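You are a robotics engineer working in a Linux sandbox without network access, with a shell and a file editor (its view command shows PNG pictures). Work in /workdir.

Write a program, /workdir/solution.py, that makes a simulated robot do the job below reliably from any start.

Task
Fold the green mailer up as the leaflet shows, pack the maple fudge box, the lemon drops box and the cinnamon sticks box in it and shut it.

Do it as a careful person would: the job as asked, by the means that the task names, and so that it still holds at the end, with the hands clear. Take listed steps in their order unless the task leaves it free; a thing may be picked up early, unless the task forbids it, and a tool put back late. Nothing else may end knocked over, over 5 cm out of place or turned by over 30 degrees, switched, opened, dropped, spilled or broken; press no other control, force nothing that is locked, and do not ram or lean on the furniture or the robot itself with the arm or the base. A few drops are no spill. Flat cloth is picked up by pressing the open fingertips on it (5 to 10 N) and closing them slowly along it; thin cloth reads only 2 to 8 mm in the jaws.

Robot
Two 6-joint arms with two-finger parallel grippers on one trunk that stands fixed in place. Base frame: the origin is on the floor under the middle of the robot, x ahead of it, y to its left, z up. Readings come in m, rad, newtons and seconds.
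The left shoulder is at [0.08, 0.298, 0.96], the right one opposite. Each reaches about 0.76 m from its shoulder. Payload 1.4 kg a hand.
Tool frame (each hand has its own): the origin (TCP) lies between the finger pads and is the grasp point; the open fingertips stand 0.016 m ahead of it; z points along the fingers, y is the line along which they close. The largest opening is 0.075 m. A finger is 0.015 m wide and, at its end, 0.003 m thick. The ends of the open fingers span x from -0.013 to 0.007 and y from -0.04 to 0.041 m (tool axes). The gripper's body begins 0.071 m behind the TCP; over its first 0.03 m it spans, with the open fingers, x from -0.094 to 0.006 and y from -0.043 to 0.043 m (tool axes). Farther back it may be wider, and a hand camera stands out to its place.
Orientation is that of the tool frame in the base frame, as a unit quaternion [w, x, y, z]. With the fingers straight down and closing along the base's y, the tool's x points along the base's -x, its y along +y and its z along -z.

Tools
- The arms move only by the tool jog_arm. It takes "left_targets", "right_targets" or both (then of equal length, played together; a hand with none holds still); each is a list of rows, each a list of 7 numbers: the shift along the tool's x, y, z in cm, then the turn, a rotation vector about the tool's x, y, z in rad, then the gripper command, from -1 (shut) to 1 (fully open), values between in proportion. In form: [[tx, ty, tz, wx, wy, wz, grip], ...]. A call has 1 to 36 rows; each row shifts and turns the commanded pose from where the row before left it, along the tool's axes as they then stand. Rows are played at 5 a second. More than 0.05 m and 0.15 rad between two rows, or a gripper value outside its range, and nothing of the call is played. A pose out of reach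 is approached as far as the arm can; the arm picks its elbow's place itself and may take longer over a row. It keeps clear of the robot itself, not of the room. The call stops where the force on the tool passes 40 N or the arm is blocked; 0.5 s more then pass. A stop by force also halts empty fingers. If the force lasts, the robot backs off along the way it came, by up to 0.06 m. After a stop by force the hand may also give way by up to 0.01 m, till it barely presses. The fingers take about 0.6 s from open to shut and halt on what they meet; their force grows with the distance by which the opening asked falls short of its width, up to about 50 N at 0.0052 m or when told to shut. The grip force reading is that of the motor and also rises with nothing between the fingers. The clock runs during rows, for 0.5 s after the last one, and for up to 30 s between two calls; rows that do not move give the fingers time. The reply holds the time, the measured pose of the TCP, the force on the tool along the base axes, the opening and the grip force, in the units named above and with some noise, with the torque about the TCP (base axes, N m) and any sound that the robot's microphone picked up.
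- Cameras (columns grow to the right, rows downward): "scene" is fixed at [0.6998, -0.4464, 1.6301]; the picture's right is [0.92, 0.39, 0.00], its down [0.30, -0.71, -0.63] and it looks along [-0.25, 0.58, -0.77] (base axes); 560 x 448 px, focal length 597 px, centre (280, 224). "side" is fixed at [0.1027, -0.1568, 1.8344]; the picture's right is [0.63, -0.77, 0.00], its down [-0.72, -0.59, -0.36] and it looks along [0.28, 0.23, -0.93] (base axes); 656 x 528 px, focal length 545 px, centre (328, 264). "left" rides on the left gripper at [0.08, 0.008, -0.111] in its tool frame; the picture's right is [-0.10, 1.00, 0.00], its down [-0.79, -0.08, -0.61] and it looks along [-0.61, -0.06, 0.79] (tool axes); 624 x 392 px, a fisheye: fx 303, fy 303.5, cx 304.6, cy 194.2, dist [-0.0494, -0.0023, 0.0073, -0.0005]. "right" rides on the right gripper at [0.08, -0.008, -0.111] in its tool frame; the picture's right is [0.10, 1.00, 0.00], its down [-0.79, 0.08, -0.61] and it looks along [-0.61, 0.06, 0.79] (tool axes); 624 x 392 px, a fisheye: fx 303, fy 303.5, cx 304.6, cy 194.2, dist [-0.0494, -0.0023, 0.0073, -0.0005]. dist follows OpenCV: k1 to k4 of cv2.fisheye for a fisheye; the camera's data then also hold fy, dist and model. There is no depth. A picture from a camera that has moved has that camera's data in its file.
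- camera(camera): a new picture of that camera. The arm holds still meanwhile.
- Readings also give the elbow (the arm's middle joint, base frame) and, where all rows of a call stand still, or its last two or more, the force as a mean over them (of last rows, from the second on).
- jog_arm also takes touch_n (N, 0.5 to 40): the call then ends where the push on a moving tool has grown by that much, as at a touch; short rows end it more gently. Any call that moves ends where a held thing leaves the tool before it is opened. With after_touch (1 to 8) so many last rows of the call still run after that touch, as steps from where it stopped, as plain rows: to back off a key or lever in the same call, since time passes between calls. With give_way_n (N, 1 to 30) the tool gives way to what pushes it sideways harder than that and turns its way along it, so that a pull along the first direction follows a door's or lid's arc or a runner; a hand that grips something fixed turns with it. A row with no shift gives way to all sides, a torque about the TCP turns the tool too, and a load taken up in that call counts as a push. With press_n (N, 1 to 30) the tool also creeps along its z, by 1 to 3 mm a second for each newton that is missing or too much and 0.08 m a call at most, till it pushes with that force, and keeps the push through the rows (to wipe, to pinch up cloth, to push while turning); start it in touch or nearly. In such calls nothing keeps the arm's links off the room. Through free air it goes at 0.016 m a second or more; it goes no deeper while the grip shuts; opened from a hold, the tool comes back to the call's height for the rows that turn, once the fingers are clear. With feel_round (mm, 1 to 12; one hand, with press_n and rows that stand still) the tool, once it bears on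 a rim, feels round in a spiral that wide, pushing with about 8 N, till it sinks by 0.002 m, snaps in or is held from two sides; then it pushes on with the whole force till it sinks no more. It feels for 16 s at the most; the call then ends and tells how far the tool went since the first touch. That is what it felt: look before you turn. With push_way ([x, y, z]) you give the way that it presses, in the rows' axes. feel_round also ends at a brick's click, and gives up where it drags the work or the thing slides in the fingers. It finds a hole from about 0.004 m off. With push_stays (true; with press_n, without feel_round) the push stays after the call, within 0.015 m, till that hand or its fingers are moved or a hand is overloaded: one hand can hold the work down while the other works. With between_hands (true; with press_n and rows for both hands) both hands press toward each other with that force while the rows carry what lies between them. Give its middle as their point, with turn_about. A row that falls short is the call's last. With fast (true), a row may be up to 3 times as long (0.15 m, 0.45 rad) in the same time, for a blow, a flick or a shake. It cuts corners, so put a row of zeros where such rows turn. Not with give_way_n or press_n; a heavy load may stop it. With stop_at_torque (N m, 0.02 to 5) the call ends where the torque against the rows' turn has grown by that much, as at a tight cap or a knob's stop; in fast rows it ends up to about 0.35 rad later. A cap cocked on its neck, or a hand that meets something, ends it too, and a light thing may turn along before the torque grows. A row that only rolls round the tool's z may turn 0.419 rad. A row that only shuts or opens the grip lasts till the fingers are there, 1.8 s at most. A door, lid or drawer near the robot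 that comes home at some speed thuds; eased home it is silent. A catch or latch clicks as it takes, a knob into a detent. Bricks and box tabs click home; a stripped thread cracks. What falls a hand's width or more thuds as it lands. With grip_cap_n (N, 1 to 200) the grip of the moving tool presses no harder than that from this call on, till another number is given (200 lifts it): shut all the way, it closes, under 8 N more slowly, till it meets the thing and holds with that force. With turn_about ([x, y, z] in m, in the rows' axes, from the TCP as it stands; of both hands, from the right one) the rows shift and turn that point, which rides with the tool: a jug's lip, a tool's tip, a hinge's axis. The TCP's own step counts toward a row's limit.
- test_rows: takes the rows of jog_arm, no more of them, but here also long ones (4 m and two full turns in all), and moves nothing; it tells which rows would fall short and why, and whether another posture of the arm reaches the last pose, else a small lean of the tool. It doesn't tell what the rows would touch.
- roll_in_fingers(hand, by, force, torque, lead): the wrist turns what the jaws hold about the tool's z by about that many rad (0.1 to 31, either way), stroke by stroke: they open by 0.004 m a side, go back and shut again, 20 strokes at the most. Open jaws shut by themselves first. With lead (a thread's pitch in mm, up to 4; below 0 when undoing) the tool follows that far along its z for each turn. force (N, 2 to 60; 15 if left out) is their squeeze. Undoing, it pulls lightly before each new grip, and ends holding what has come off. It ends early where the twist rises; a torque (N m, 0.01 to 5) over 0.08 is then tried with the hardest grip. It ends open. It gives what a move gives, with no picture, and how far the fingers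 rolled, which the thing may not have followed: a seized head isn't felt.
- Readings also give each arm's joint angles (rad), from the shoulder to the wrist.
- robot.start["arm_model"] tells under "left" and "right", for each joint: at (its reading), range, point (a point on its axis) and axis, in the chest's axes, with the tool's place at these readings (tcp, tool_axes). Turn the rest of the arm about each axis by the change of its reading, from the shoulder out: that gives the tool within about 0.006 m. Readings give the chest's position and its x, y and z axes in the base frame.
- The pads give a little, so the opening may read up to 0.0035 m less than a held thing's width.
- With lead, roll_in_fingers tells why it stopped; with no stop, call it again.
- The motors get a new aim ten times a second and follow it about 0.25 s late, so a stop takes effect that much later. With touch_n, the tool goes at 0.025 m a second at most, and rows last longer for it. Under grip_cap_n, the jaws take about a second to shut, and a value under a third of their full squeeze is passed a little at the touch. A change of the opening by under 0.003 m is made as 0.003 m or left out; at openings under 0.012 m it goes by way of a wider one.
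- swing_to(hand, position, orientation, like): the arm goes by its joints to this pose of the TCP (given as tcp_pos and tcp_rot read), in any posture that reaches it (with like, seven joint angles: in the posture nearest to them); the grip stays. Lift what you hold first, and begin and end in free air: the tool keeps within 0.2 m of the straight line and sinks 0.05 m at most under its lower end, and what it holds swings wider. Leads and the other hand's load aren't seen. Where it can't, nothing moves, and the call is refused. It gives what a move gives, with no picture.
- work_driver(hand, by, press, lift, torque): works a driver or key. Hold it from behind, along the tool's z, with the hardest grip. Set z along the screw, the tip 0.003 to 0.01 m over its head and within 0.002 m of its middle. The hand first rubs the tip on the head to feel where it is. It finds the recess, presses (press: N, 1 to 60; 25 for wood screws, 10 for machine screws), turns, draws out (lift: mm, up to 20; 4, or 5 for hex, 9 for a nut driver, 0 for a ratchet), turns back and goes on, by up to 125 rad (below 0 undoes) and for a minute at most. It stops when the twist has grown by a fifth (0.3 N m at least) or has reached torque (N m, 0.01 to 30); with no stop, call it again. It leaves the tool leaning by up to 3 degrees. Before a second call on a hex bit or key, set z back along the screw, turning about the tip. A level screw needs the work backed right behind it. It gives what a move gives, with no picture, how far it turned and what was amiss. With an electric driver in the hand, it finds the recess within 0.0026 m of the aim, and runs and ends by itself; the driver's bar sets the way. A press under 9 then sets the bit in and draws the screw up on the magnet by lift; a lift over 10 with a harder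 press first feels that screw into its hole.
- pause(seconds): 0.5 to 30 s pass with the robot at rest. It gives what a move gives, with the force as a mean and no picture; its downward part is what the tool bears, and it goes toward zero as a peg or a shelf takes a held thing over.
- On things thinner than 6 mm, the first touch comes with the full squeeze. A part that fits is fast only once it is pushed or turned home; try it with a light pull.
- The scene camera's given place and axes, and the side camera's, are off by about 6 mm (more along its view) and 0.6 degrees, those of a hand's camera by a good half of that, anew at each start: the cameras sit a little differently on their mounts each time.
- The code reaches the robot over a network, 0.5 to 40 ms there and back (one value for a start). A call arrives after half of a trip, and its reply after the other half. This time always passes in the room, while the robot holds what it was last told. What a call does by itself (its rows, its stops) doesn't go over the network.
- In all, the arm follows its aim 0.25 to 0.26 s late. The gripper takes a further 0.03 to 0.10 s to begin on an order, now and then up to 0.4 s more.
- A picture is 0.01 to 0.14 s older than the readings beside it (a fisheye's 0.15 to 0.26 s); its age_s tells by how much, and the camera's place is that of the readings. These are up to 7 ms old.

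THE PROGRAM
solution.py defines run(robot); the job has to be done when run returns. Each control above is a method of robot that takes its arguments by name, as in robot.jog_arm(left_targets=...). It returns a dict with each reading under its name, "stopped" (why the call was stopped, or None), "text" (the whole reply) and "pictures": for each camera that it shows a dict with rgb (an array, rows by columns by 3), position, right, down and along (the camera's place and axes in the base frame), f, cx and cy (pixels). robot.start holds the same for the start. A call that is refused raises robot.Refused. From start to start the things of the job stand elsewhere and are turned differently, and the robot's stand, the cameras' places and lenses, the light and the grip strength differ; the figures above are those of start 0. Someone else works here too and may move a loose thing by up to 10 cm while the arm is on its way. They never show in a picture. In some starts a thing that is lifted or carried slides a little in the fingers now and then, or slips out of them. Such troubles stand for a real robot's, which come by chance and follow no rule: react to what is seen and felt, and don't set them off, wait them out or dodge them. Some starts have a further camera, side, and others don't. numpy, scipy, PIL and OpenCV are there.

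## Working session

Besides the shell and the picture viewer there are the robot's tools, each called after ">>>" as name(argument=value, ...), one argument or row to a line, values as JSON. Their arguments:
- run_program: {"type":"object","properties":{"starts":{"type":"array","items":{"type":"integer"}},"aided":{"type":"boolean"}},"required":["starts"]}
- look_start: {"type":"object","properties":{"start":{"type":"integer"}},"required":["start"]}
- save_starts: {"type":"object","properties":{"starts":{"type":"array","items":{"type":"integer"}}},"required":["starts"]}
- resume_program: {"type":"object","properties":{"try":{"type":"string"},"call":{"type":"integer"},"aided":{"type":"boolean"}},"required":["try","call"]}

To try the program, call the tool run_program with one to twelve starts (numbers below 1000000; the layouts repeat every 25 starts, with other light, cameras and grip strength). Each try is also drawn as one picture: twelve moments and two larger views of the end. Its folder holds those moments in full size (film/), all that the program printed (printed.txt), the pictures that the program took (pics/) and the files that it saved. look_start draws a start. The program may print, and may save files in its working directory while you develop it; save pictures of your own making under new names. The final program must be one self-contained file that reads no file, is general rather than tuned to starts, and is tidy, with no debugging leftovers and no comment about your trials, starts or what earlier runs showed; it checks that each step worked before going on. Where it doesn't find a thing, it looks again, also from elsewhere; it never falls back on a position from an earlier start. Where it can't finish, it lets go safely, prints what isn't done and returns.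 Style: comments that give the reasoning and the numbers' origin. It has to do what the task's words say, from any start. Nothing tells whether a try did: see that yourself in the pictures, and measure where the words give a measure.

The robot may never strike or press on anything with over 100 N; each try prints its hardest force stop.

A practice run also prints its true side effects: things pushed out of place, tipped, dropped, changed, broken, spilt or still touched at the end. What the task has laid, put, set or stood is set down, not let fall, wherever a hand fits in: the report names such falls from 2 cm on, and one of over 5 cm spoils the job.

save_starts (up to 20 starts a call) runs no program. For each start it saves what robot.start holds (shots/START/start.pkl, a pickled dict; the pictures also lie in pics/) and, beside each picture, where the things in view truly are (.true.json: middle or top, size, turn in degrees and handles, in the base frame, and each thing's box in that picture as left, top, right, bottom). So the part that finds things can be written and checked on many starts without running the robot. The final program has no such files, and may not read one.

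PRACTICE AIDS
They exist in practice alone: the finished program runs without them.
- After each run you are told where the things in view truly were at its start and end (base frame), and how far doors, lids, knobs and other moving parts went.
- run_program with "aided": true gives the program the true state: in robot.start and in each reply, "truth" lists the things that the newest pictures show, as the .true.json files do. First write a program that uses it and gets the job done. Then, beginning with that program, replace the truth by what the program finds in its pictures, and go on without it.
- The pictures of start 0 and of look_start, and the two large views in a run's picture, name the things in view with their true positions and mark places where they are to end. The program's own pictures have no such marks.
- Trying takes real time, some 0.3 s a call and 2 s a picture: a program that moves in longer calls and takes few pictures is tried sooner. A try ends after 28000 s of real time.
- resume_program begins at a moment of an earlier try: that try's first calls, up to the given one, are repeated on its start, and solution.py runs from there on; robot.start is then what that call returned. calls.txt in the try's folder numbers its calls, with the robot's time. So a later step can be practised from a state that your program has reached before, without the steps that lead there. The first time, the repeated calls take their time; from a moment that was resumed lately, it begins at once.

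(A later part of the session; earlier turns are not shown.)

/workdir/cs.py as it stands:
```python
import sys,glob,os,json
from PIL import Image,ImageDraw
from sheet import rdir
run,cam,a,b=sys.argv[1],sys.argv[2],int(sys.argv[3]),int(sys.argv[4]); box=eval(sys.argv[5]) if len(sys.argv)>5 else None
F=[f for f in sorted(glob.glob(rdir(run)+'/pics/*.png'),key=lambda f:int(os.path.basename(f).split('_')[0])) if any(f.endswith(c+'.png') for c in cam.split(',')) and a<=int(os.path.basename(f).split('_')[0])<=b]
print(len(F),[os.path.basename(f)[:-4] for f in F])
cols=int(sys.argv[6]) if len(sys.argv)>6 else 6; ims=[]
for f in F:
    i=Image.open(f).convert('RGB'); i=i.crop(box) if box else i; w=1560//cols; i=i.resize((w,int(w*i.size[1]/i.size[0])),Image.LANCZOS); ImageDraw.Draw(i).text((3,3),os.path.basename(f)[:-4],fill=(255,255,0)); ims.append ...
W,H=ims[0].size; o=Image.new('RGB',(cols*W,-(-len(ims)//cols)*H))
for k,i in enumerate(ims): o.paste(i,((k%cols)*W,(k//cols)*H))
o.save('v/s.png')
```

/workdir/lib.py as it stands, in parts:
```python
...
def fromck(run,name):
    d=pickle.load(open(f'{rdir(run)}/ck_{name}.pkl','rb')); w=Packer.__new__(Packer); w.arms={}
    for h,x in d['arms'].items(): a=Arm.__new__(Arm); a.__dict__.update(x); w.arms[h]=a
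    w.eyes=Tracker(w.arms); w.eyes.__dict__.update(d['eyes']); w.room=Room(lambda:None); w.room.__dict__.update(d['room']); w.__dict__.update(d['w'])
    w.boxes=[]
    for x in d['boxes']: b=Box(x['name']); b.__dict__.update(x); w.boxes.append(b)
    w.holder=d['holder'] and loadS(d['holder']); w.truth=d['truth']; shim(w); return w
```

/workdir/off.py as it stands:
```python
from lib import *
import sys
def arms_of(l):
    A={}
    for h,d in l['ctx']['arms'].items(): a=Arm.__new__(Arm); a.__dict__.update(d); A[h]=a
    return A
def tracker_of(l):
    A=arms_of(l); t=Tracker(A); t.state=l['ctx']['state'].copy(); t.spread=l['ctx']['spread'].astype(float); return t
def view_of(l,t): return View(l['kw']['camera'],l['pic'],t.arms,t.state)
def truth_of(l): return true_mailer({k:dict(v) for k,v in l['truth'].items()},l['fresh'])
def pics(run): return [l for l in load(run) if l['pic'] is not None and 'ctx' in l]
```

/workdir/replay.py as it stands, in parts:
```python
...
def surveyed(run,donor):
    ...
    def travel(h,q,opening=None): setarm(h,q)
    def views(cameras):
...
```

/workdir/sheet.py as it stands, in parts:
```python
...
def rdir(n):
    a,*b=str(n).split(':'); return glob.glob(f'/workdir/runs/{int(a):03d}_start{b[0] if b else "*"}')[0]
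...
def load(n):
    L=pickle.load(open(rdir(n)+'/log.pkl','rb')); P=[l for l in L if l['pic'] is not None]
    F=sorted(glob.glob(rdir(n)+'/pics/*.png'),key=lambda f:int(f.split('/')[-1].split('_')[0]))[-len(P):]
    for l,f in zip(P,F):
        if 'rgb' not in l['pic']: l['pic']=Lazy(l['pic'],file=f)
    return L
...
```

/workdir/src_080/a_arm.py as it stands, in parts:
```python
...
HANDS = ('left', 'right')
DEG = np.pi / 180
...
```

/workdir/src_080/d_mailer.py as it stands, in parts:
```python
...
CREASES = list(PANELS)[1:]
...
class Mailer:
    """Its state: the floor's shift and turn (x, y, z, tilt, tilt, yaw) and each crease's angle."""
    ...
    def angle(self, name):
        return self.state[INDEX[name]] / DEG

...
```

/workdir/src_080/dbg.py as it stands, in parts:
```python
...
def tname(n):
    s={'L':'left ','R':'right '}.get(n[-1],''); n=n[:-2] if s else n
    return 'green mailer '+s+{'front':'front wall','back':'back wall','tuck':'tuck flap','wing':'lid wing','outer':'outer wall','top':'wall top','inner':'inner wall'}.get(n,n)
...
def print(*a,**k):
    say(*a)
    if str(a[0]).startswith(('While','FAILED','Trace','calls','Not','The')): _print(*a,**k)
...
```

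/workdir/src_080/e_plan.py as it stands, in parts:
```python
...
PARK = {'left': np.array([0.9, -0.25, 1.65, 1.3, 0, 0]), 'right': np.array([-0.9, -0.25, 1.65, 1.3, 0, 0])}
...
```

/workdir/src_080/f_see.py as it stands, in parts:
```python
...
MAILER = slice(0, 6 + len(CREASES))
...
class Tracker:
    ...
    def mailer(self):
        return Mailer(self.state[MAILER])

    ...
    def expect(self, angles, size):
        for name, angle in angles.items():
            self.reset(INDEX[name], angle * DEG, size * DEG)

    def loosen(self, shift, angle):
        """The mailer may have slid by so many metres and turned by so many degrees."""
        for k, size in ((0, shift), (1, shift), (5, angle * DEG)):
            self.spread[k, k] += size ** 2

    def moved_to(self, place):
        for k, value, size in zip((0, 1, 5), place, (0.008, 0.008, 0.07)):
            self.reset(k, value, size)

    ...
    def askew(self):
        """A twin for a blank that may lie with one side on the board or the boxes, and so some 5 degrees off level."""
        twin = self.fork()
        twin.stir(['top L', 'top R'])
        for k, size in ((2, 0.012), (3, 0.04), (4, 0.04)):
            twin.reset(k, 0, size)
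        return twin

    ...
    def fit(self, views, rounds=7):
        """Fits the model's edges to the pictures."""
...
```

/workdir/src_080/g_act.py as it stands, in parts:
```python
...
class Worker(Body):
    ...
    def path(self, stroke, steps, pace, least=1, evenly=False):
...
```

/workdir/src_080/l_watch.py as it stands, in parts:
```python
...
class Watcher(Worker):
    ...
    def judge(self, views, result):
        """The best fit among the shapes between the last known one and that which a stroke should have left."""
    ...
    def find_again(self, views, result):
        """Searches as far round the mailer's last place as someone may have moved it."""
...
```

View /workdir/v/s.png

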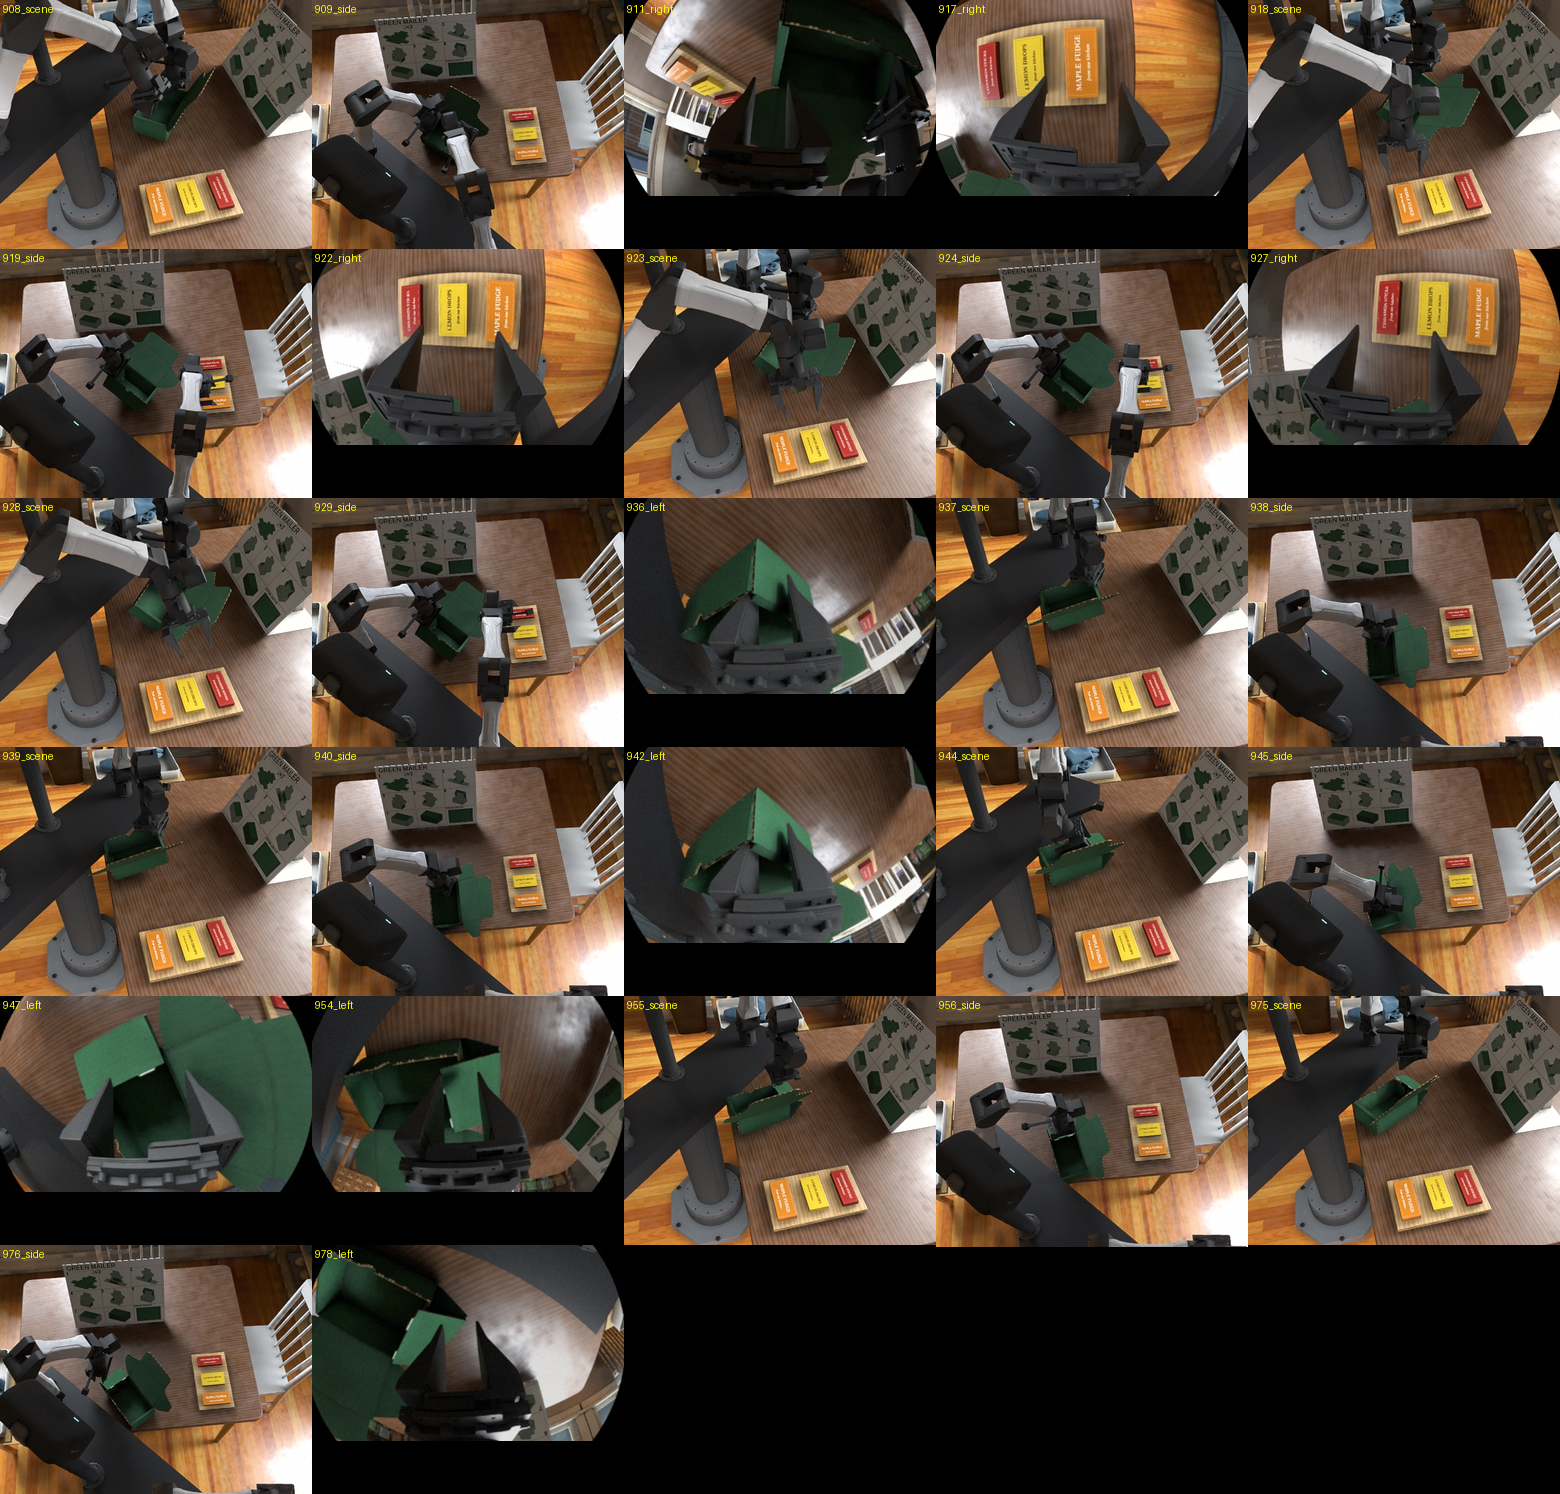

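```bash
cd /workdir; cat > t96.py <<'E'
from off import *
import glob
for d in sorted(glob.glob('runs/07[5-9]_*')+glob.glob('runs/080_*')):
    try: L=pickle.load(open(d+'/log.pkl','rb'))
    except Exception: continue
    ev=[]; prev=None
    for l in L:
        h=l['r'].get('heard') if l['call']!='camera' and l['call']!='test_rows' else None
        if h and 'click' in str(h):
            t=l['truth']; ev.append((l['n'],str(h).count('click')))
    t=L[-1]['truth']; a={k[13:]:round(v['now'],1) for k,v in t.items() if 'now' in v}
    print(d[5:],ev,[(a.get(tname('top '+s)),a.get(tname('inner '+s))) for s in 'LR'])
E
OMP_NUM_THREADS=1 python t96.py | cut -c1-200; python - <<'E'
import pickle
L=pickle.load(open('/workdir/runs/079_start102/log.pkl','rb')); print([ (k,v) for k,v in L[-1]['truth'].items() if 'inner' in k or 'tab' in k]); print({str(l['r'].get('heard')) for l in L})
E
```

```text
075_start79 [(815, 2)] [(None, None), (None, None)]
076_start62 [(512, 2), (683, 2)] [(None, None), (None, None)]
076_start75 [(583, 2), (781, 2)] [(None, None), (None, None)]
076_start78 [(620, 2), (782, 2)] [(None, None), (None, None)]
076_start83 [(502, 2), (746, 2)] [(None, None), (None, None)]
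076_start90 [(565, 2), (735, 2)] [(None, None), (None, None)]
076_start92 [(517, 2), (720, 2)] [(None, None), (None, None)]
076_start95 [(568, 2), (743, 2)] [(None, None), (None, None)]
076_start96 [(573, 2), (735, 2)] [(None, None), (None, None)]
076_start97 [(637, 2), (820, 2)] [(None, None), (None, None)]
076_start98 [(523, 2), (685, 2)] [(None, None), (None, None)]
076_start99 [(522, 2), (705, 2)] [(None, None), (None, None)]
077_start60 [(579, 2), (762, 2)] [(None, None), (None, None)]
077_start62 [(523, 2), (694, 2)] [(None, None), (None, None)]
077_start67 [(477, 2), (644, 2)] [(None, None), (None, None)]
077_start77 [(741, 2), (928, 2)] [(None, None), (None, None)]
077_start79 [(609, 2), (787, 2)] [(None, None), (None, None)]
077_start83 [(545, 2), (705, 2)] [(None, None), (None, None)]
077_start84 [(610, 2), (799, 2)] [(None, None), (None, None)]
077_start86 [(599, 2), (781, 2)] [(None, None), (None, None)]
077_start88 [(646, 2), (838, 2)] [(None, None), (None, None)]
077_start94 [(706, 2), (886, 2)] [(None, None), (None, None)]
077_start96 [(586, 2), (791, 2)] [(None, None), (None, None)]
077_start97 [(601, 2), (772, 2)] [(None, None), (None, None)]
078_start100 [(530, 2), (708, 2)] [(None, None), (None, None)]
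078_start101 [(699, 2), (867, 2)] [(None, None), (None, None)]
078_start102 [] [(None, None), (None, None)]
078_start103 [(575, 2), (769, 2)] [(None, None), (None, None)]
078_start104 [] [(None, None), (None, None)]
078_start105 [(540, 2), (708, 2)] [(None, None), (None, None)]
078_start106 [(533, 2), (703, 2)] [(None, None), (None, None)]
078_start107 [(576, 2), (815, 2)] [(None, None), (None, None)]
078_start108 [(551, 2), (727, 2)] [(None, None), (None, None)]
078_start109 [] [(None, None), (None, None)]
078_start110 [(614, 2), (819, 2)] [(None, None), (None, None)]
078_start111 [(587, 2), (780, 2)] [(None, None), (None, None)]
079_start102 [] [(None, None), (None, None)]
079_start104 [(587, 2), (772, 2)] [(None, None), (None, None)]
079_start109 [(557, 2), (732, 2)] [(None, None), (None, None)]
079_start124 [(508, 2), (677, 2)] [(None, None), (None, None)]
079_start127 [(690, 2), (863, 2)] [(None, None), (None, None)]
079_start132 [(613, 2), (819, 2)] [(None, None), (None, None)]
079_start139 [(572, 2), (745, 2)] [(None, None), (None, None)]
079_start140 [(543, 2), (712, 2)] [(None, None), (None, None)]
079_start141 [(543, 2), (749, 2)] [(None, None), (None, None)]
079_start143 [(572, 2), (759, 2)] [(None, None), (None, None)]
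079_start145 [(565, 2), (733, 2)] [(None, None), (None, None)]
079_start148 [(535, 2), (705, 2)] [(None, None), (None, None)]
080_start102 [(629, 2)] [(None, None), (None, None)]
[('green mailer right inner wall', {'name': 'green mailer right inner wall', 'centre': [0.364, 0.055, 0.755], 'handles': [[0.37, 0.029, 0.759]], 'moves': 'turns', 'axis': [-0.97, -0.24, 0.0], 'pivot': [0.355, 0.089, 0.751], 'now': 10.3, 'shut_open': [90.0, 0.0]}), ('green mailer left inner wall', {'name': 'green mailer left inner wall', 'centre': [0.289, 0.358, 0.825], 'handles': [[0.295, 0.333, 0.835]], 'moves': 'turns', 'axis': [0.97, 0.24, 0.0], 'pivot': [0.281, 0.39, 0.813], 'now': 74.2, 'shut_open': [90.0, 0.0]})]
{'None'}
```

```bash
cd /workdir; python cs.py 81:113 scene,side 380 900 None 5; cat runs/081_start113/calls.txt | wc -l
```

```text
52 ['395_scene', '396_side', '452_scene', '453_side', '468_scene', '469_side', '470_scene', '471_side', '483_scene', '484_side', '488_scene', '489_side', '493_scene', '494_side', '498_scene', '499_side', '503_scene', '504_side', '508_scene', '509_side', '513_scene', '514_side', '518_scene', '519_side', '537_scene', '538_side', '590_scene', '591_side', '630_scene', '631_side', '669_scene', '670_side', '705_scene', '706_side', '727_scene', '728_side', '740_scene', '741_side', '745_scene', '746_side', '750_scene', '751_side', '755_scene', '756_side', '762_scene', '763_side', '768_scene', '769_side', '773_scene', '774_side', '779_scene', '780_side']
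739
```

View /workdir/v/s.png

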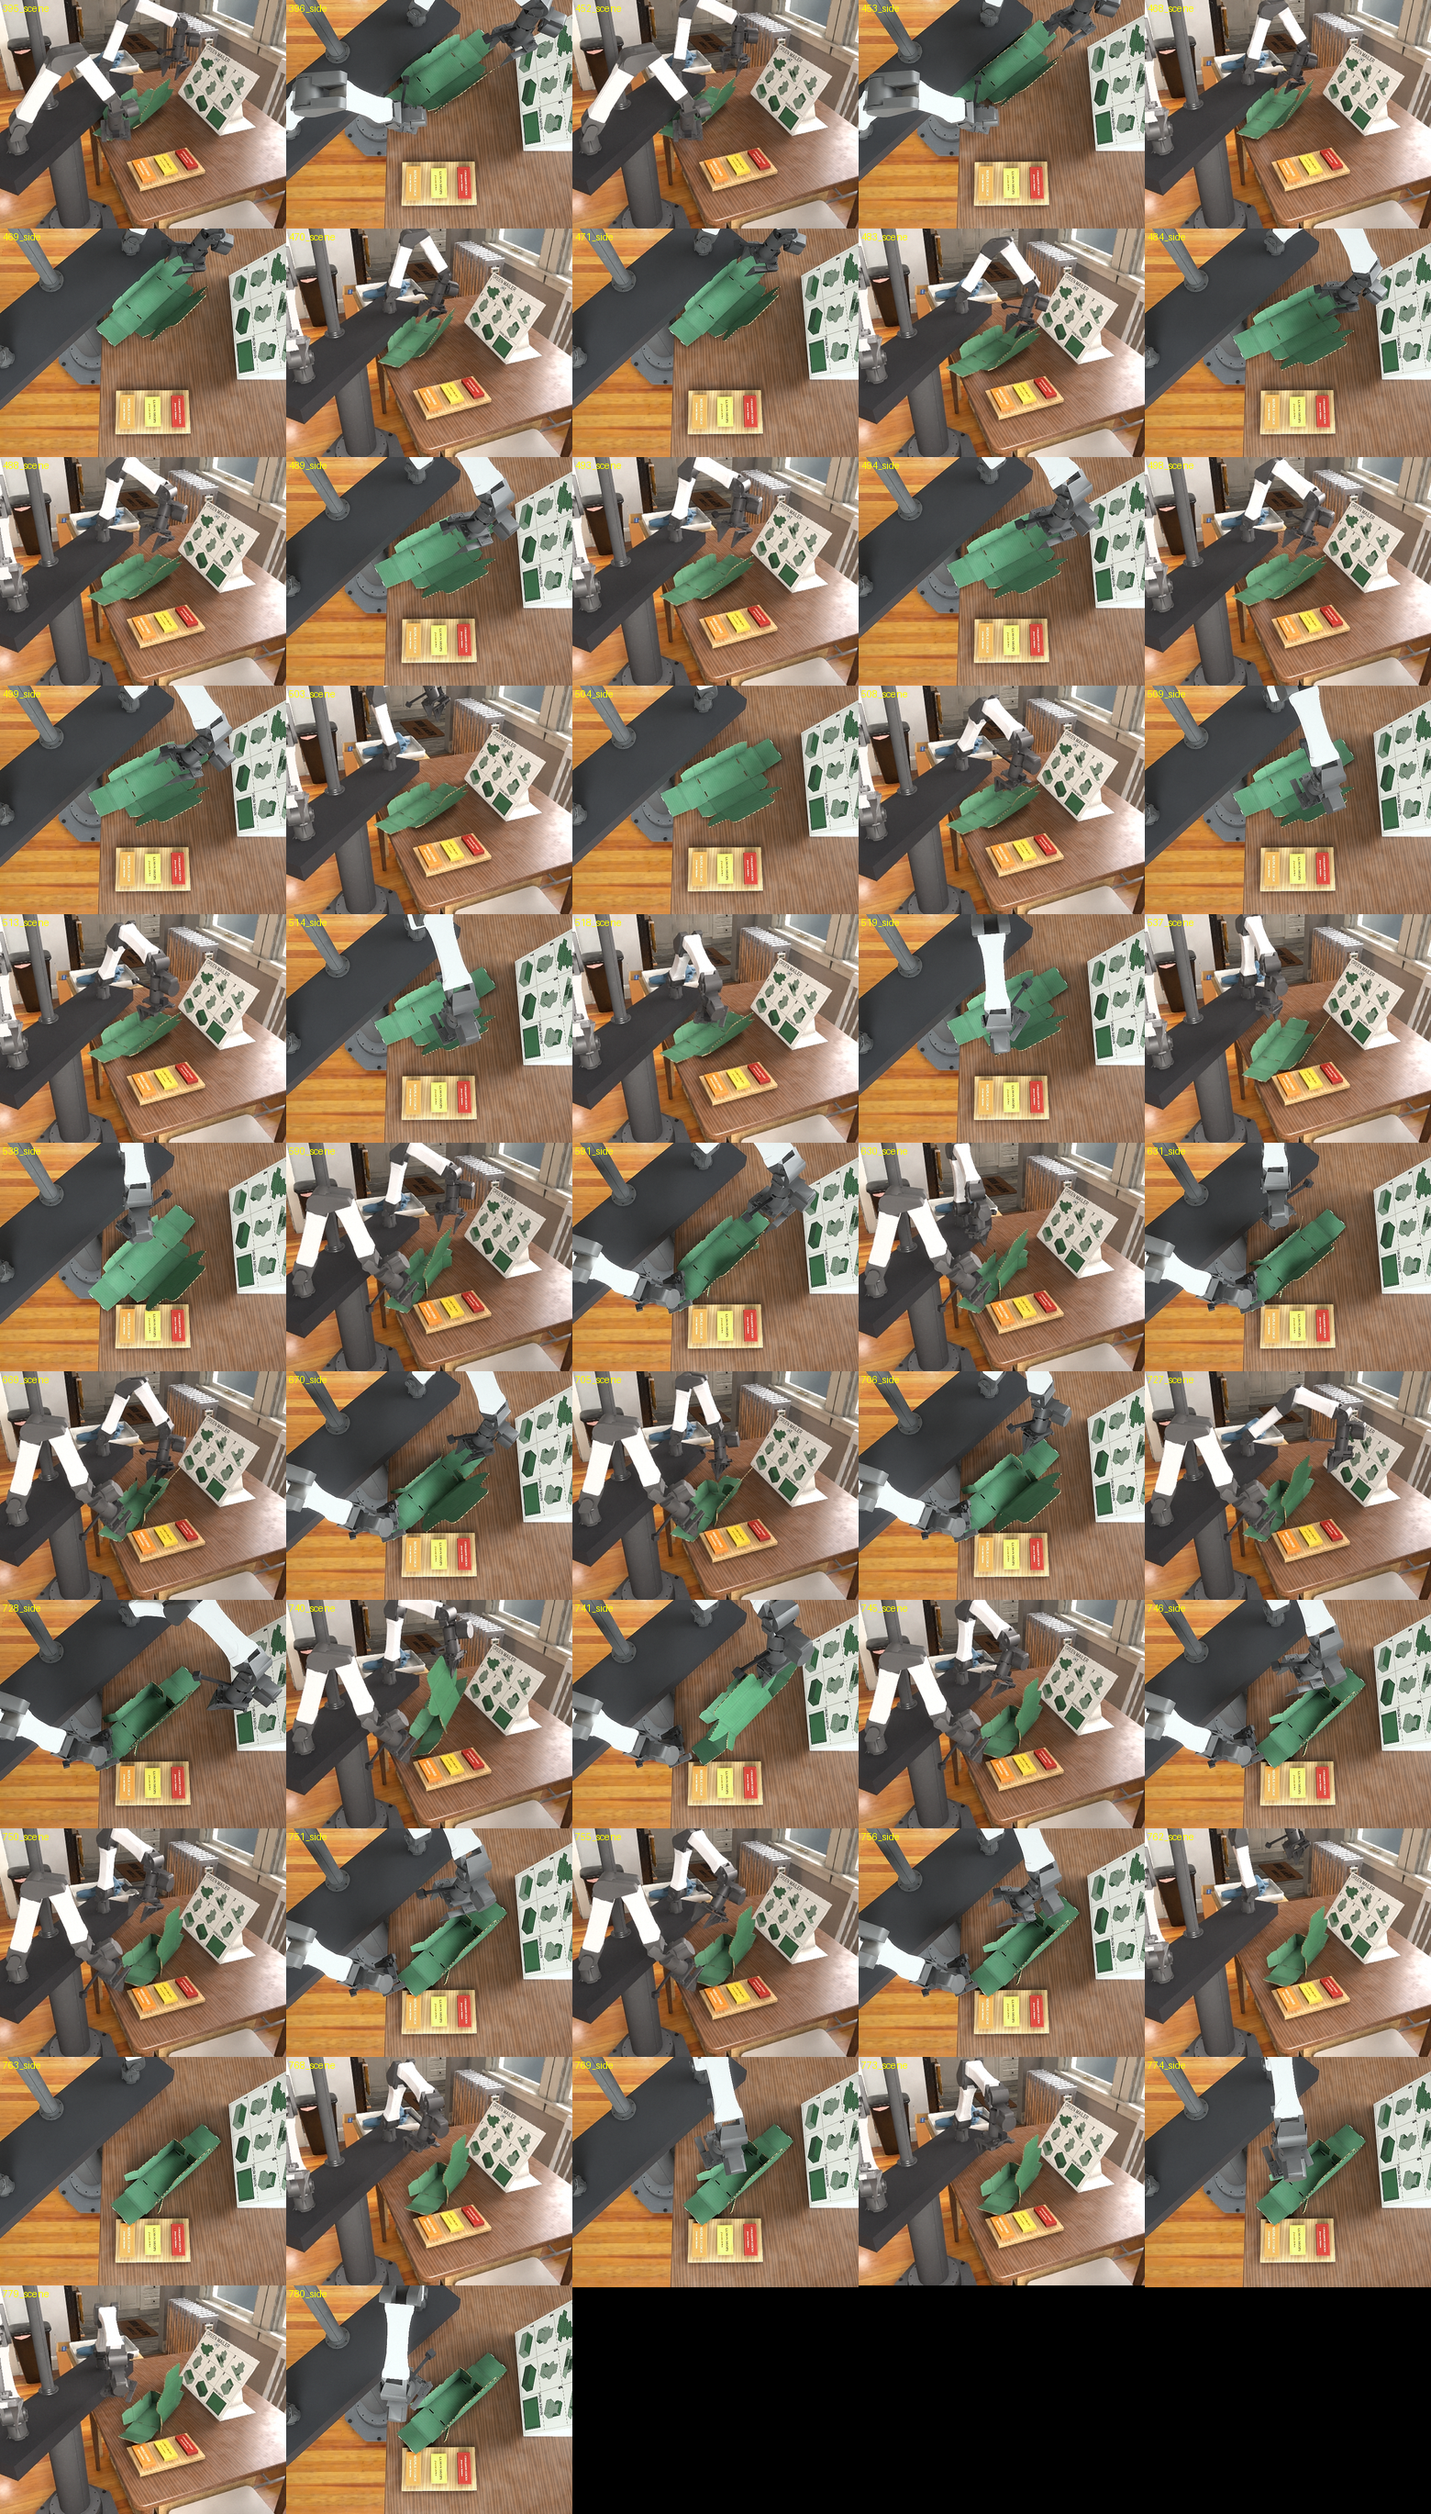

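```bash
cd /workdir; sed -n '/^class Edges/,$p' src/f_see.py; ls runs/081_start113/pics | grep png | tail -28 | tr '\n' ' '
```

```text
class Edges:
    """The mailer's edges that a view should show, each with its line of search.

    Against the room the card's green ends. Against other card, a cut edge that faces
    the camera is a brown line, and any other edge is a step in brightness.
    """

    def __init__(self, view, mailer):
        panel = RIM[:, 0].astype(int)
        R, t = (np.array([mailer.frames[name][k] for name in PANELS])[panel] for k in (0, 1))
        middle, along, outward = (np.einsum('nij,nj->ni', R, RIM[:, k:k + 3]) for k in (2, 5, 8))
        middle += t
        thick, crease = R[:, :, 2] * CARD / 2, RIM[:, 11] > 0
        thick *= np.sign(dot(view.eye - middle, thick))[:, None]    # to the face that shows
        pixels, normals = view.normals(middle, along, outward)
        width = 2 * dot(pixels - view.project(middle + thick), normals)
        far = np.linalg.norm(middle - view.eye, axis=1)
        half = np.abs(width) / 2
        front, inside, deeper, outside, farther = (view.distance(mailer, pixels + d[:, None] * normals) - far
                                                   for d in (0 * half, -half - 1.5, -half - 3, half + 2.5, half + 6))
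        free = np.isinf(outside) & np.isinf(farther) & np.isfinite(deeper)
        line = ~crease & (width > 0.8) & np.isfinite(outside)
        step = ~line & (inside < 0.012) & (outside > 0.012) & np.isfinite(outside)
        keep = view.shows(middle) & (front > -0.004) & np.isfinite(inside) & (np.minimum(inside, outside) > -0.012) & (free | line | step)
        points = middle + thick * np.where(line, 0, np.where(crease, -np.sign(width), 1))[:, None]    # where the green ends
        self.points, self.normals, self.far, self.width = points[keep], normals[keep], far[keep], width[keep]
        self.pixels, self.panel, self.edge, self.kind = view.project(self.points), panel[keep], RIM[keep, 1].astype(int), (line + 2 * step)[keep]
        moves = view.camera_motion(self.points)
        moves[:, :3], moves[:, 3:6] = np.eye(3), np.cross(np.eye(3), (self.points - mailer.frames['floor'][1])[:, None])
        names = np.array(list(PANELS))[self.panel]
        for name in CREASES:
            R, t = mailer.frames[name]
            moved = np.isin(names, SUBTREE[name])
            moves[moved, INDEX[name]] = np.cross(mailer.hinge(name), self.points[moved] - t - R @ PANELS[name].crease)
        self.slopes = np.einsum('nij,nj->ni', moves, view.slope(self.points, self.normals))

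    def find(self, view, reach):
        """Each edge's offset along its normal, and whether it was found."""
        offsets, found = np.zeros(len(reach)), np.zeros(len(reach), bool)
        for kind, response in enumerate((green_ends, brown_line, light_step)):
            k = self.kind == kind
            offsets[k], found[k] = likeliest(view, self.pixels[k], self.normals[k], reach[k], functools.partial(response, view, self.width[k, None]))
        k = ~found & (self.kind > 0)    # a box or a deep shadow may hide the card behind an edge
        inner = self.pixels[k] - (self.width * (self.kind == 1) / 2)[k, None] * self.normals[k]
        offsets[k], found[k] = likeliest(view, inner, self.normals[k], reach[k], functools.partial(green_ends, view, 0))
        return offsets, found


def likeliest(view, pixels, normals, reach, response):
    """Searches along each normal for a peak of a response, the nearer the better."""
    s = np.arange(-reach.max(initial=0) // 1 - 1, reach.max(initial=0) + 1.6, 0.5)

    def profile(image, shift):
        return view.sample(image, pixels[:, None] + normals[:, None] * (s + shift)[..., None])
    strength, sharp = response(profile)
    line, (rows, columns) = pixels[:, None] + normals[:, None] * s[:, None], view.light.shape
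    peak = (sharp >= np.roll(sharp, 1, 1)) & (sharp >= np.roll(sharp, -1, 1)) & np.all((line > 3) & (line < [columns - 4, rows - 4]), -1)
    score = strength * peak * (np.abs(s) <= reach[:, None])
    k = np.clip((score * np.exp(-(s / reach[:, None]) ** 2)).argmax(1), 1, len(s) - 2)
    n = np.arange(len(k))
    a, b, c = sharp[n, k - 1], sharp[n, k], sharp[n, k + 1]
    return s[k] + np.clip(0.25 * (c - a) / np.maximum(2 * b - a - c, 1e-6), -0.5, 0.5), score[n, k] > 0


def green_ends(view, _, profile, green=None):
    deeper, before, after = (profile(view.green if green is None else green, shift) for shift in (-3.5, -2, 2))
    before = np.maximum(before, deeper)    # glare bleeds over the edge
    drop = np.clip(before, -0.3, 0.35) - np.clip(after, -0.3, 0.35)
    return drop * (before > 0.12) * (after < 0.55 * before) * (drop > 0.15), profile(view.excess, -0.5) - profile(view.excess, 0.5)


def brown_line(view, width, profile):
    left, right = (profile(view.green, side * (width / 2 + 2)) for side in (-1, 1))
    line = (profile(view.green, -width / 4) + profile(view.green, width / 4)) / 2
    dip = np.minimum(left, right) - line
    return np.minimum(dip, 0.3) * (dip > 0.07) * (np.minimum(left, right) > 0.12), left + right - 2 * line


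def light_step(view, _, profile):
    before, inner, outer, after = (np.log(profile(view.light, shift) + 10) for shift in (-2, -0.5, 0.5, 2))
    step, green = np.abs(before - after), np.minimum(profile(view.green, -2), profile(view.green, 2))
    return np.minimum(step, 0.5) * (step > 0.1) * (green > 0.12), np.abs(inner - outer)


class Fit:
    """The outcome of a fit. Nine in ten of the outline's samples are found when it is right, and fewer of those against other card."""

    def __init__(self, state, spread, panel, kind, found, surprise):
        self.state, self.spread, self.panel, self.found, self.surprise = state, spread, panel, found, surprise
        self.votes = np.where(found, 1, np.where(kind == 0, -1.5, -0.6))
        self.score = self.votes.sum() - surprise / 2
        self.matches = found.sum() >= 20 and self.score > 0.25 * len(found)

    def support(self, crease):
        """The votes of the edges that hang on a crease."""
        return self.votes[np.isin(np.array(list(PANELS))[self.panel], SUBTREE[crease])]

    def sure_of(self, crease):
        votes = self.support(crease)
        return votes.sum() > max(10, 0.4 * len(votes)) and self.spread[INDEX[crease], INDEX[crease]] < (2.5 * DEG) ** 2


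class Tracker:
    """The Kalman filter."""

    def __init__(self, arms):
        self.arms = arms
        size = np.zeros(MOUNT['side'].stop)
        size[MAILER] = [0.02, 0.02, 0.0003, 0.001, 0.001, 0.1] + [0.002] * len(CREASES)
        for name in CAMERAS:    # the task's figures for the mounts; for the joints, its 2 to 6 degrees
            size[MOUNT[name]] = np.array([0.006, 0.006, 0.009, 0.0105, 0.0105, 0.0105]) * (0.6 if name in HANDS else 1)
        for hand in HANDS:
            size[LASTING[hand]], size[PASSING[hand]] = [0.02, 0.03, 0.04, 0.04, 0.04, 0.04], PASSING_SIZE
        self.state, self.spread, self.sizes = np.zeros(len(size)), np.diag(size ** 2), size
        self.posture = {hand: arms[hand].q_read for hand in HANDS}

    @property
    def mailer(self):
        return Mailer(self.state[MAILER])

    def reset(self, index, value, size):
        self.state[index] = value
        self.spread[index] = self.spread[:, index] = 0
        self.spread[index, index] = size ** 2

    def forget(self, hand):
        """Drops all that has been learnt about an arm and its camera."""
        for index in np.r_[LASTING[hand], PASSING[hand], MOUNT[hand]]:
            self.reset(index, 0, self.sizes[index])

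    def expect(self, angles, size):
        for name, angle in angles.items():
            self.reset(INDEX[name], angle * DEG, size * DEG)

    def loosen(self, shift, angle):
        """The mailer may have slid by so many metres and turned by so many degrees."""
        for k, size in ((0, shift), (1, shift), (5, angle * DEG)):
            self.spread[k, k] += size ** 2

    def moved_to(self, place):
        for k, value, size in zip((0, 1, 5), place, (0.008, 0.008, 0.07)):
            self.reset(k, value, size)

    def rest(self, held):
        """With its back wall only a little up, the free blank tips over until its heavier lid lies on the table."""
        back = INDEX['back']
        tipped = not held and 3 < self.mailer.angle('back') < 40
        self.loosen(0.01 * abs(np.hypot(*self.state[3:5]) - tipped * self.state[back]), 0)
        for k, share, size in zip((2, 3, 4), tipped * np.r_[PANELS['back'].crease[1], -self.mailer.axes[:2, 0]], (0.0003, 0.001, 0.001)):
            self.reset(k, share * self.state[back], size * (1 + 6 * tipped))
            self.spread[k] += share * self.spread[back]
            self.spread[:, k] += share * self.spread[:, back]

    def askew(self):
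        """A twin for a blank that may lie with one side on the board or the boxes, and so some 5 degrees off level."""
        twin = self.fork()
        twin.stir(['top L', 'top R'])
        for k, size in ((2, 0.012), (3, 0.04), (4, 0.04)):
            twin.reset(k, 0, size)
        return twin

    def flatten(self, point):
        """Fingertips press on the blank, and on the inner wall that may lie there."""
        name = 'inner ' + 'LR'[int(point[0] > 0)]
        self.pressed = {name: min(self.mailer.angle(name), 10)} if abs(point[0]) > 0.17 else {}    # what such a crease springs back to
        self.expect(dict.fromkeys(self.pressed, 0), 1)
        self.rest(True)

    def unflatten(self):
        self.expect(self.pressed, 4)
        self.rest(False)

    def stir(self, names):
        """Work on some creases may have shifted the mailer, and moved the others within their friction."""
        self.loosen(0.003, 1)
        near = [PANELS[name].parent for name in names] + [name for name in CREASES if PANELS[name].parent in names]
        for name in CREASES:
            self.spread[INDEX[name], INDEX[name]] += (DEG * (0.5 if name.startswith('top') else 4 if name in near else 1)) ** 2

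    def fork(self):
        twin = copy.copy(self)
        twin.state, twin.spread = self.state.copy(), self.spread.copy()
        return twin

    def follow_arms(self):
        """As an arm moves on, the passing part of its errors is forgotten."""
        for hand, arm in self.arms.items():
            moved = np.abs(arm.q_read - self.posture[hand])
            keep = np.exp(-np.minimum(moved, 0.02) * 10 - moved.sum() / 2)
            s = PASSING[hand]
            self.state[s] *= keep
            self.spread[s] *= keep[:, None]
            self.spread[:, s] *= keep
            self.spread[s, s] += np.diag((1 - keep ** 2) * PASSING_SIZE ** 2)
            self.posture[hand], arm.error = arm.q_read, self.state[LASTING[hand]] + self.state[s]

    def solve(self, state, slopes, offsets, sigmas, groups, scale):
        """One robust Gauss-Newton step. Samples along one edge share their errors, so they count as three."""
        share = np.minimum(1, 3 / np.bincount(groups)[groups]) / sigmas ** 2
        wanted = offsets + slopes @ (state - self.state)
        prior, left = np.linalg.inv(self.spread), offsets
        for k in range(6):
            weight = share / (1 + (left / np.maximum(scale / 1.5 ** k, sigmas)) ** 2) ** 2
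            spread = np.linalg.inv(prior + slopes.T * weight @ slopes)
            change = spread @ (slopes.T @ (weight * wanted))
            left = wanted - slopes @ change
        return self.state + change, spread, left

    def fit(self, views, rounds=7):
        """Fits the model's edges to the pictures."""
        state, spread = self.state, self.spread
        for k in range(rounds):
            parts = []
            for n, view in enumerate(views):
                view.place(state)
                e = Edges(view, Mailer(state[MAILER]))
                pixel = view.data['f'] / e.far / 1000    # pixels to a millimetre
                doubt = np.sqrt(np.maximum(dot(e.slopes @ (spread + self.spread / 4 ** k), e.slopes), 0))
                reach = np.clip(2.5 * doubt + 2 + pixel, 3, 40)
                sigmas = np.hypot(0.4, 0.45 * pixel) * (1 + 0.4 * e.kind)
                parts.append((e.slopes, *e.find(view, reach), sigmas, e.edge + 200 * n, reach, e.panel, e.kind))
            slopes, offsets, found, sigmas, groups, reach, panel, kind = map(np.concatenate, zip(*parts))
            good = found.copy()
            if found.any():
                state, spread, left = self.solve(state, slopes[found], offsets[found], sigmas[found], groups[found], reach[found])
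                good[found] = np.abs(left) < 2.5 * sigmas[found]
        surprise = (state - self.state) @ np.linalg.solve(self.spread, state - self.state)
        return Fit(state, spread, panel, kind, good, surprise)

    def accept(self, state, spread):
        self.state, self.spread = state, (spread + spread.T) / 2
        self.follow_arms()

    def fit_fingers(self, view):
        """Finds a hand camera's seat from its own open fingertips, seen against the card."""
        state, opening = self.state, view.arms[view.name][1]
        # the dark fingers mirror some green, so here the plain excess of green tells card from finger
        card = 0.35 * view.excess / max(10, np.percentile(view.excess[120:240, 180:440], 75))
        t = np.linspace(0.1, 0.9, 6)[:, None]
        local = np.vstack([a + (b - a) * t for a, b in zip(FINGER_OUTLINE, FINGER_OUTLINE[1:])])
        along = np.repeat(np.diff(FINGER_OUTLINE, axis=0), len(t), 0)
        local, along, inward = (np.vstack([v * [1, s, 1] for s in (1, -1)]) for v in
                                (local + opening / 2 * Y, along, [0, 0.005, -0.02] - local))
        groups, shift = np.arange(len(local)) // len(t), np.zeros((len(local), 2))
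        for k, reach in enumerate((4, 4, 3, 3)):
            view.place(state)
            p, R = view.tool[:2]
            points = p + local @ R.T
            pixels, normals = view.normals(points, along @ R.T, inward @ R.T)
            if k == 0:
                tries = np.stack(np.meshgrid(np.arange(-32, 33), np.arange(-26, 27)), -1).reshape(-1, 1, 2)
                fit = np.clip(view.sample(card, pixels + tries - 2 * normals) - view.sample(card, pixels + tries + 2 * normals), -0.3, 0.3)
                shift = np.vstack([np.broadcast_to(tries[half.sum(1).argmax()], (half.shape[1], 2)) for half in np.split(fit, 2, 1)])
            offsets, found = likeliest(view, pixels + shift, normals, np.full(len(local), float(reach)), functools.partial(green_ends, view, 0, green=card))
            offsets, shift = offsets + dot(shift, normals), 0 * shift
            if min(half.mean() for half in np.split(found, 2)) < 0.5:
                return False
            slopes = np.einsum('nij,nj->ni', view.camera_motion(points), view.slope(points, normals))
            slopes[:, :MOUNT['left'].start] = 0
            sigmas, scale = (np.full(found.sum(), size) for size in (0.9, 60.0 if k == 0 else 4.0))    # pixels
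            state, spread, left = self.solve(state, slopes[found], offsets[found], sigmas, groups[found], scale)
        if np.median(np.abs(left)) > 1:
            return False
        self.accept(state, spread)
        return True
728_side.png 730_left.png 734_left.png 737_left.png 740_scene.png 741_side.png 743_left.png 745_scene.png 746_side.png 748_left.png 750_scene.png 751_side.png 753_left.png 755_scene.png 756_side.png 758_left.png 762_scene.png 763_side.png 765_right.png 768_scene.png 769_side.png 771_left.png 773_scene.png 774_side.png 776_left.png 779_scene.png 780_side.png 782_left.png 
```

```bash
cd /workdir; cat > t97.py <<'E'
from replay import *
w=surveyed('81:113','77:88')
def at(w,nums):
    w.queue[:]=[f for f in sorted(glob.glob(rdir('81:113')+'/pics/*.png')) if int(os.path.basename(f)[:3]) in nums]
    for h in HANDS: w.travel(h,PARK[h])
    return w.views([os.path.basename(f)[4:-4] for f in list(w.queue)][::-1])
d=fromck('77:88','A9'); print({n:round(d.mailer.angle(n)) for n in CREASES})
for n in CREASES: w.eyes.expect({n:d.mailer.angle(n)},3)
w.eyes.moved_to(np.array([0.40,0.16,-93*DEG]))
def rep(tag,f): m=Mailer(f.state[MAILER]); print(tag,f.found.sum(),len(f.found),round(f.score),f.matches,f.state[:6].round(3),{n:round(m.angle(n)) for n in CREASES if abs(m.angle(n)-w.mailer.angle(n))>5})
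ims=[]
for nums in ((730,727,728),(762,763,771),(773,774,776)):
    V=at(w,nums); print(nums)
    rep('plain',w.judge(V,{})); rep('again',w.find_again(V,{})); rep('askew',w.eyes.askew().fit(V))
    for lid in (-60,-30,0,30):
        tw=w.eyes.askew(); tw.expect({'lid':lid},10); tw.loosen(0.01,4); f=tw.fit(V); rep(f'lid{lid}',f)
E
OMP_NUM_THREADS=1 python t97.py; python cs.py 81:113 left,scene 720 746 None 3
```

```text
survey 4.11 [np.float64(1.52), np.float64(1.51), np.float64(2.83)]
{'front': 92, 'back': 92, 'lid': -31, 'tuck': 0, 'front ear L': 85, 'back ear L': 82, 'wing L': 1, 'outer L': -1, 'top L': 0, 'inner L': 13, 'front ear R': -32, 'back ear R': -39, 'wing R': -6, 'outer R': -1, 'top R': 1, 'inner R': 1}
7 ['727_scene', '730_left', '734_left', '737_left', '740_scene', '743_left', '745_scene']Traceback (most recent call last):
  File "/workdir/t97.py", line 13, in <module>
    V=at(w,nums); print(nums)
  File "/workdir/t97.py", line 6, in at
    return w.views([os.path.basename(f)[4:-4] for f in list(w.queue)][::-1])
           ~~~~~~~^^^^^^^^^^^^^^^^^^^^^^^^^^^^^^^^^^^^^^^^^^^^^^^^^^^^^^^^^^
  File "/workdir/replay.py", line 19, in views
    f=queue.pop(0); assert f.endswith(n+'.png'),(f,n); p=pic(f)
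                           ~~~~~~~~~~^^^^^^^^^^
AssertionError: ('/workdir/runs/081_start113/pics/727_scene.png', 'left')
```

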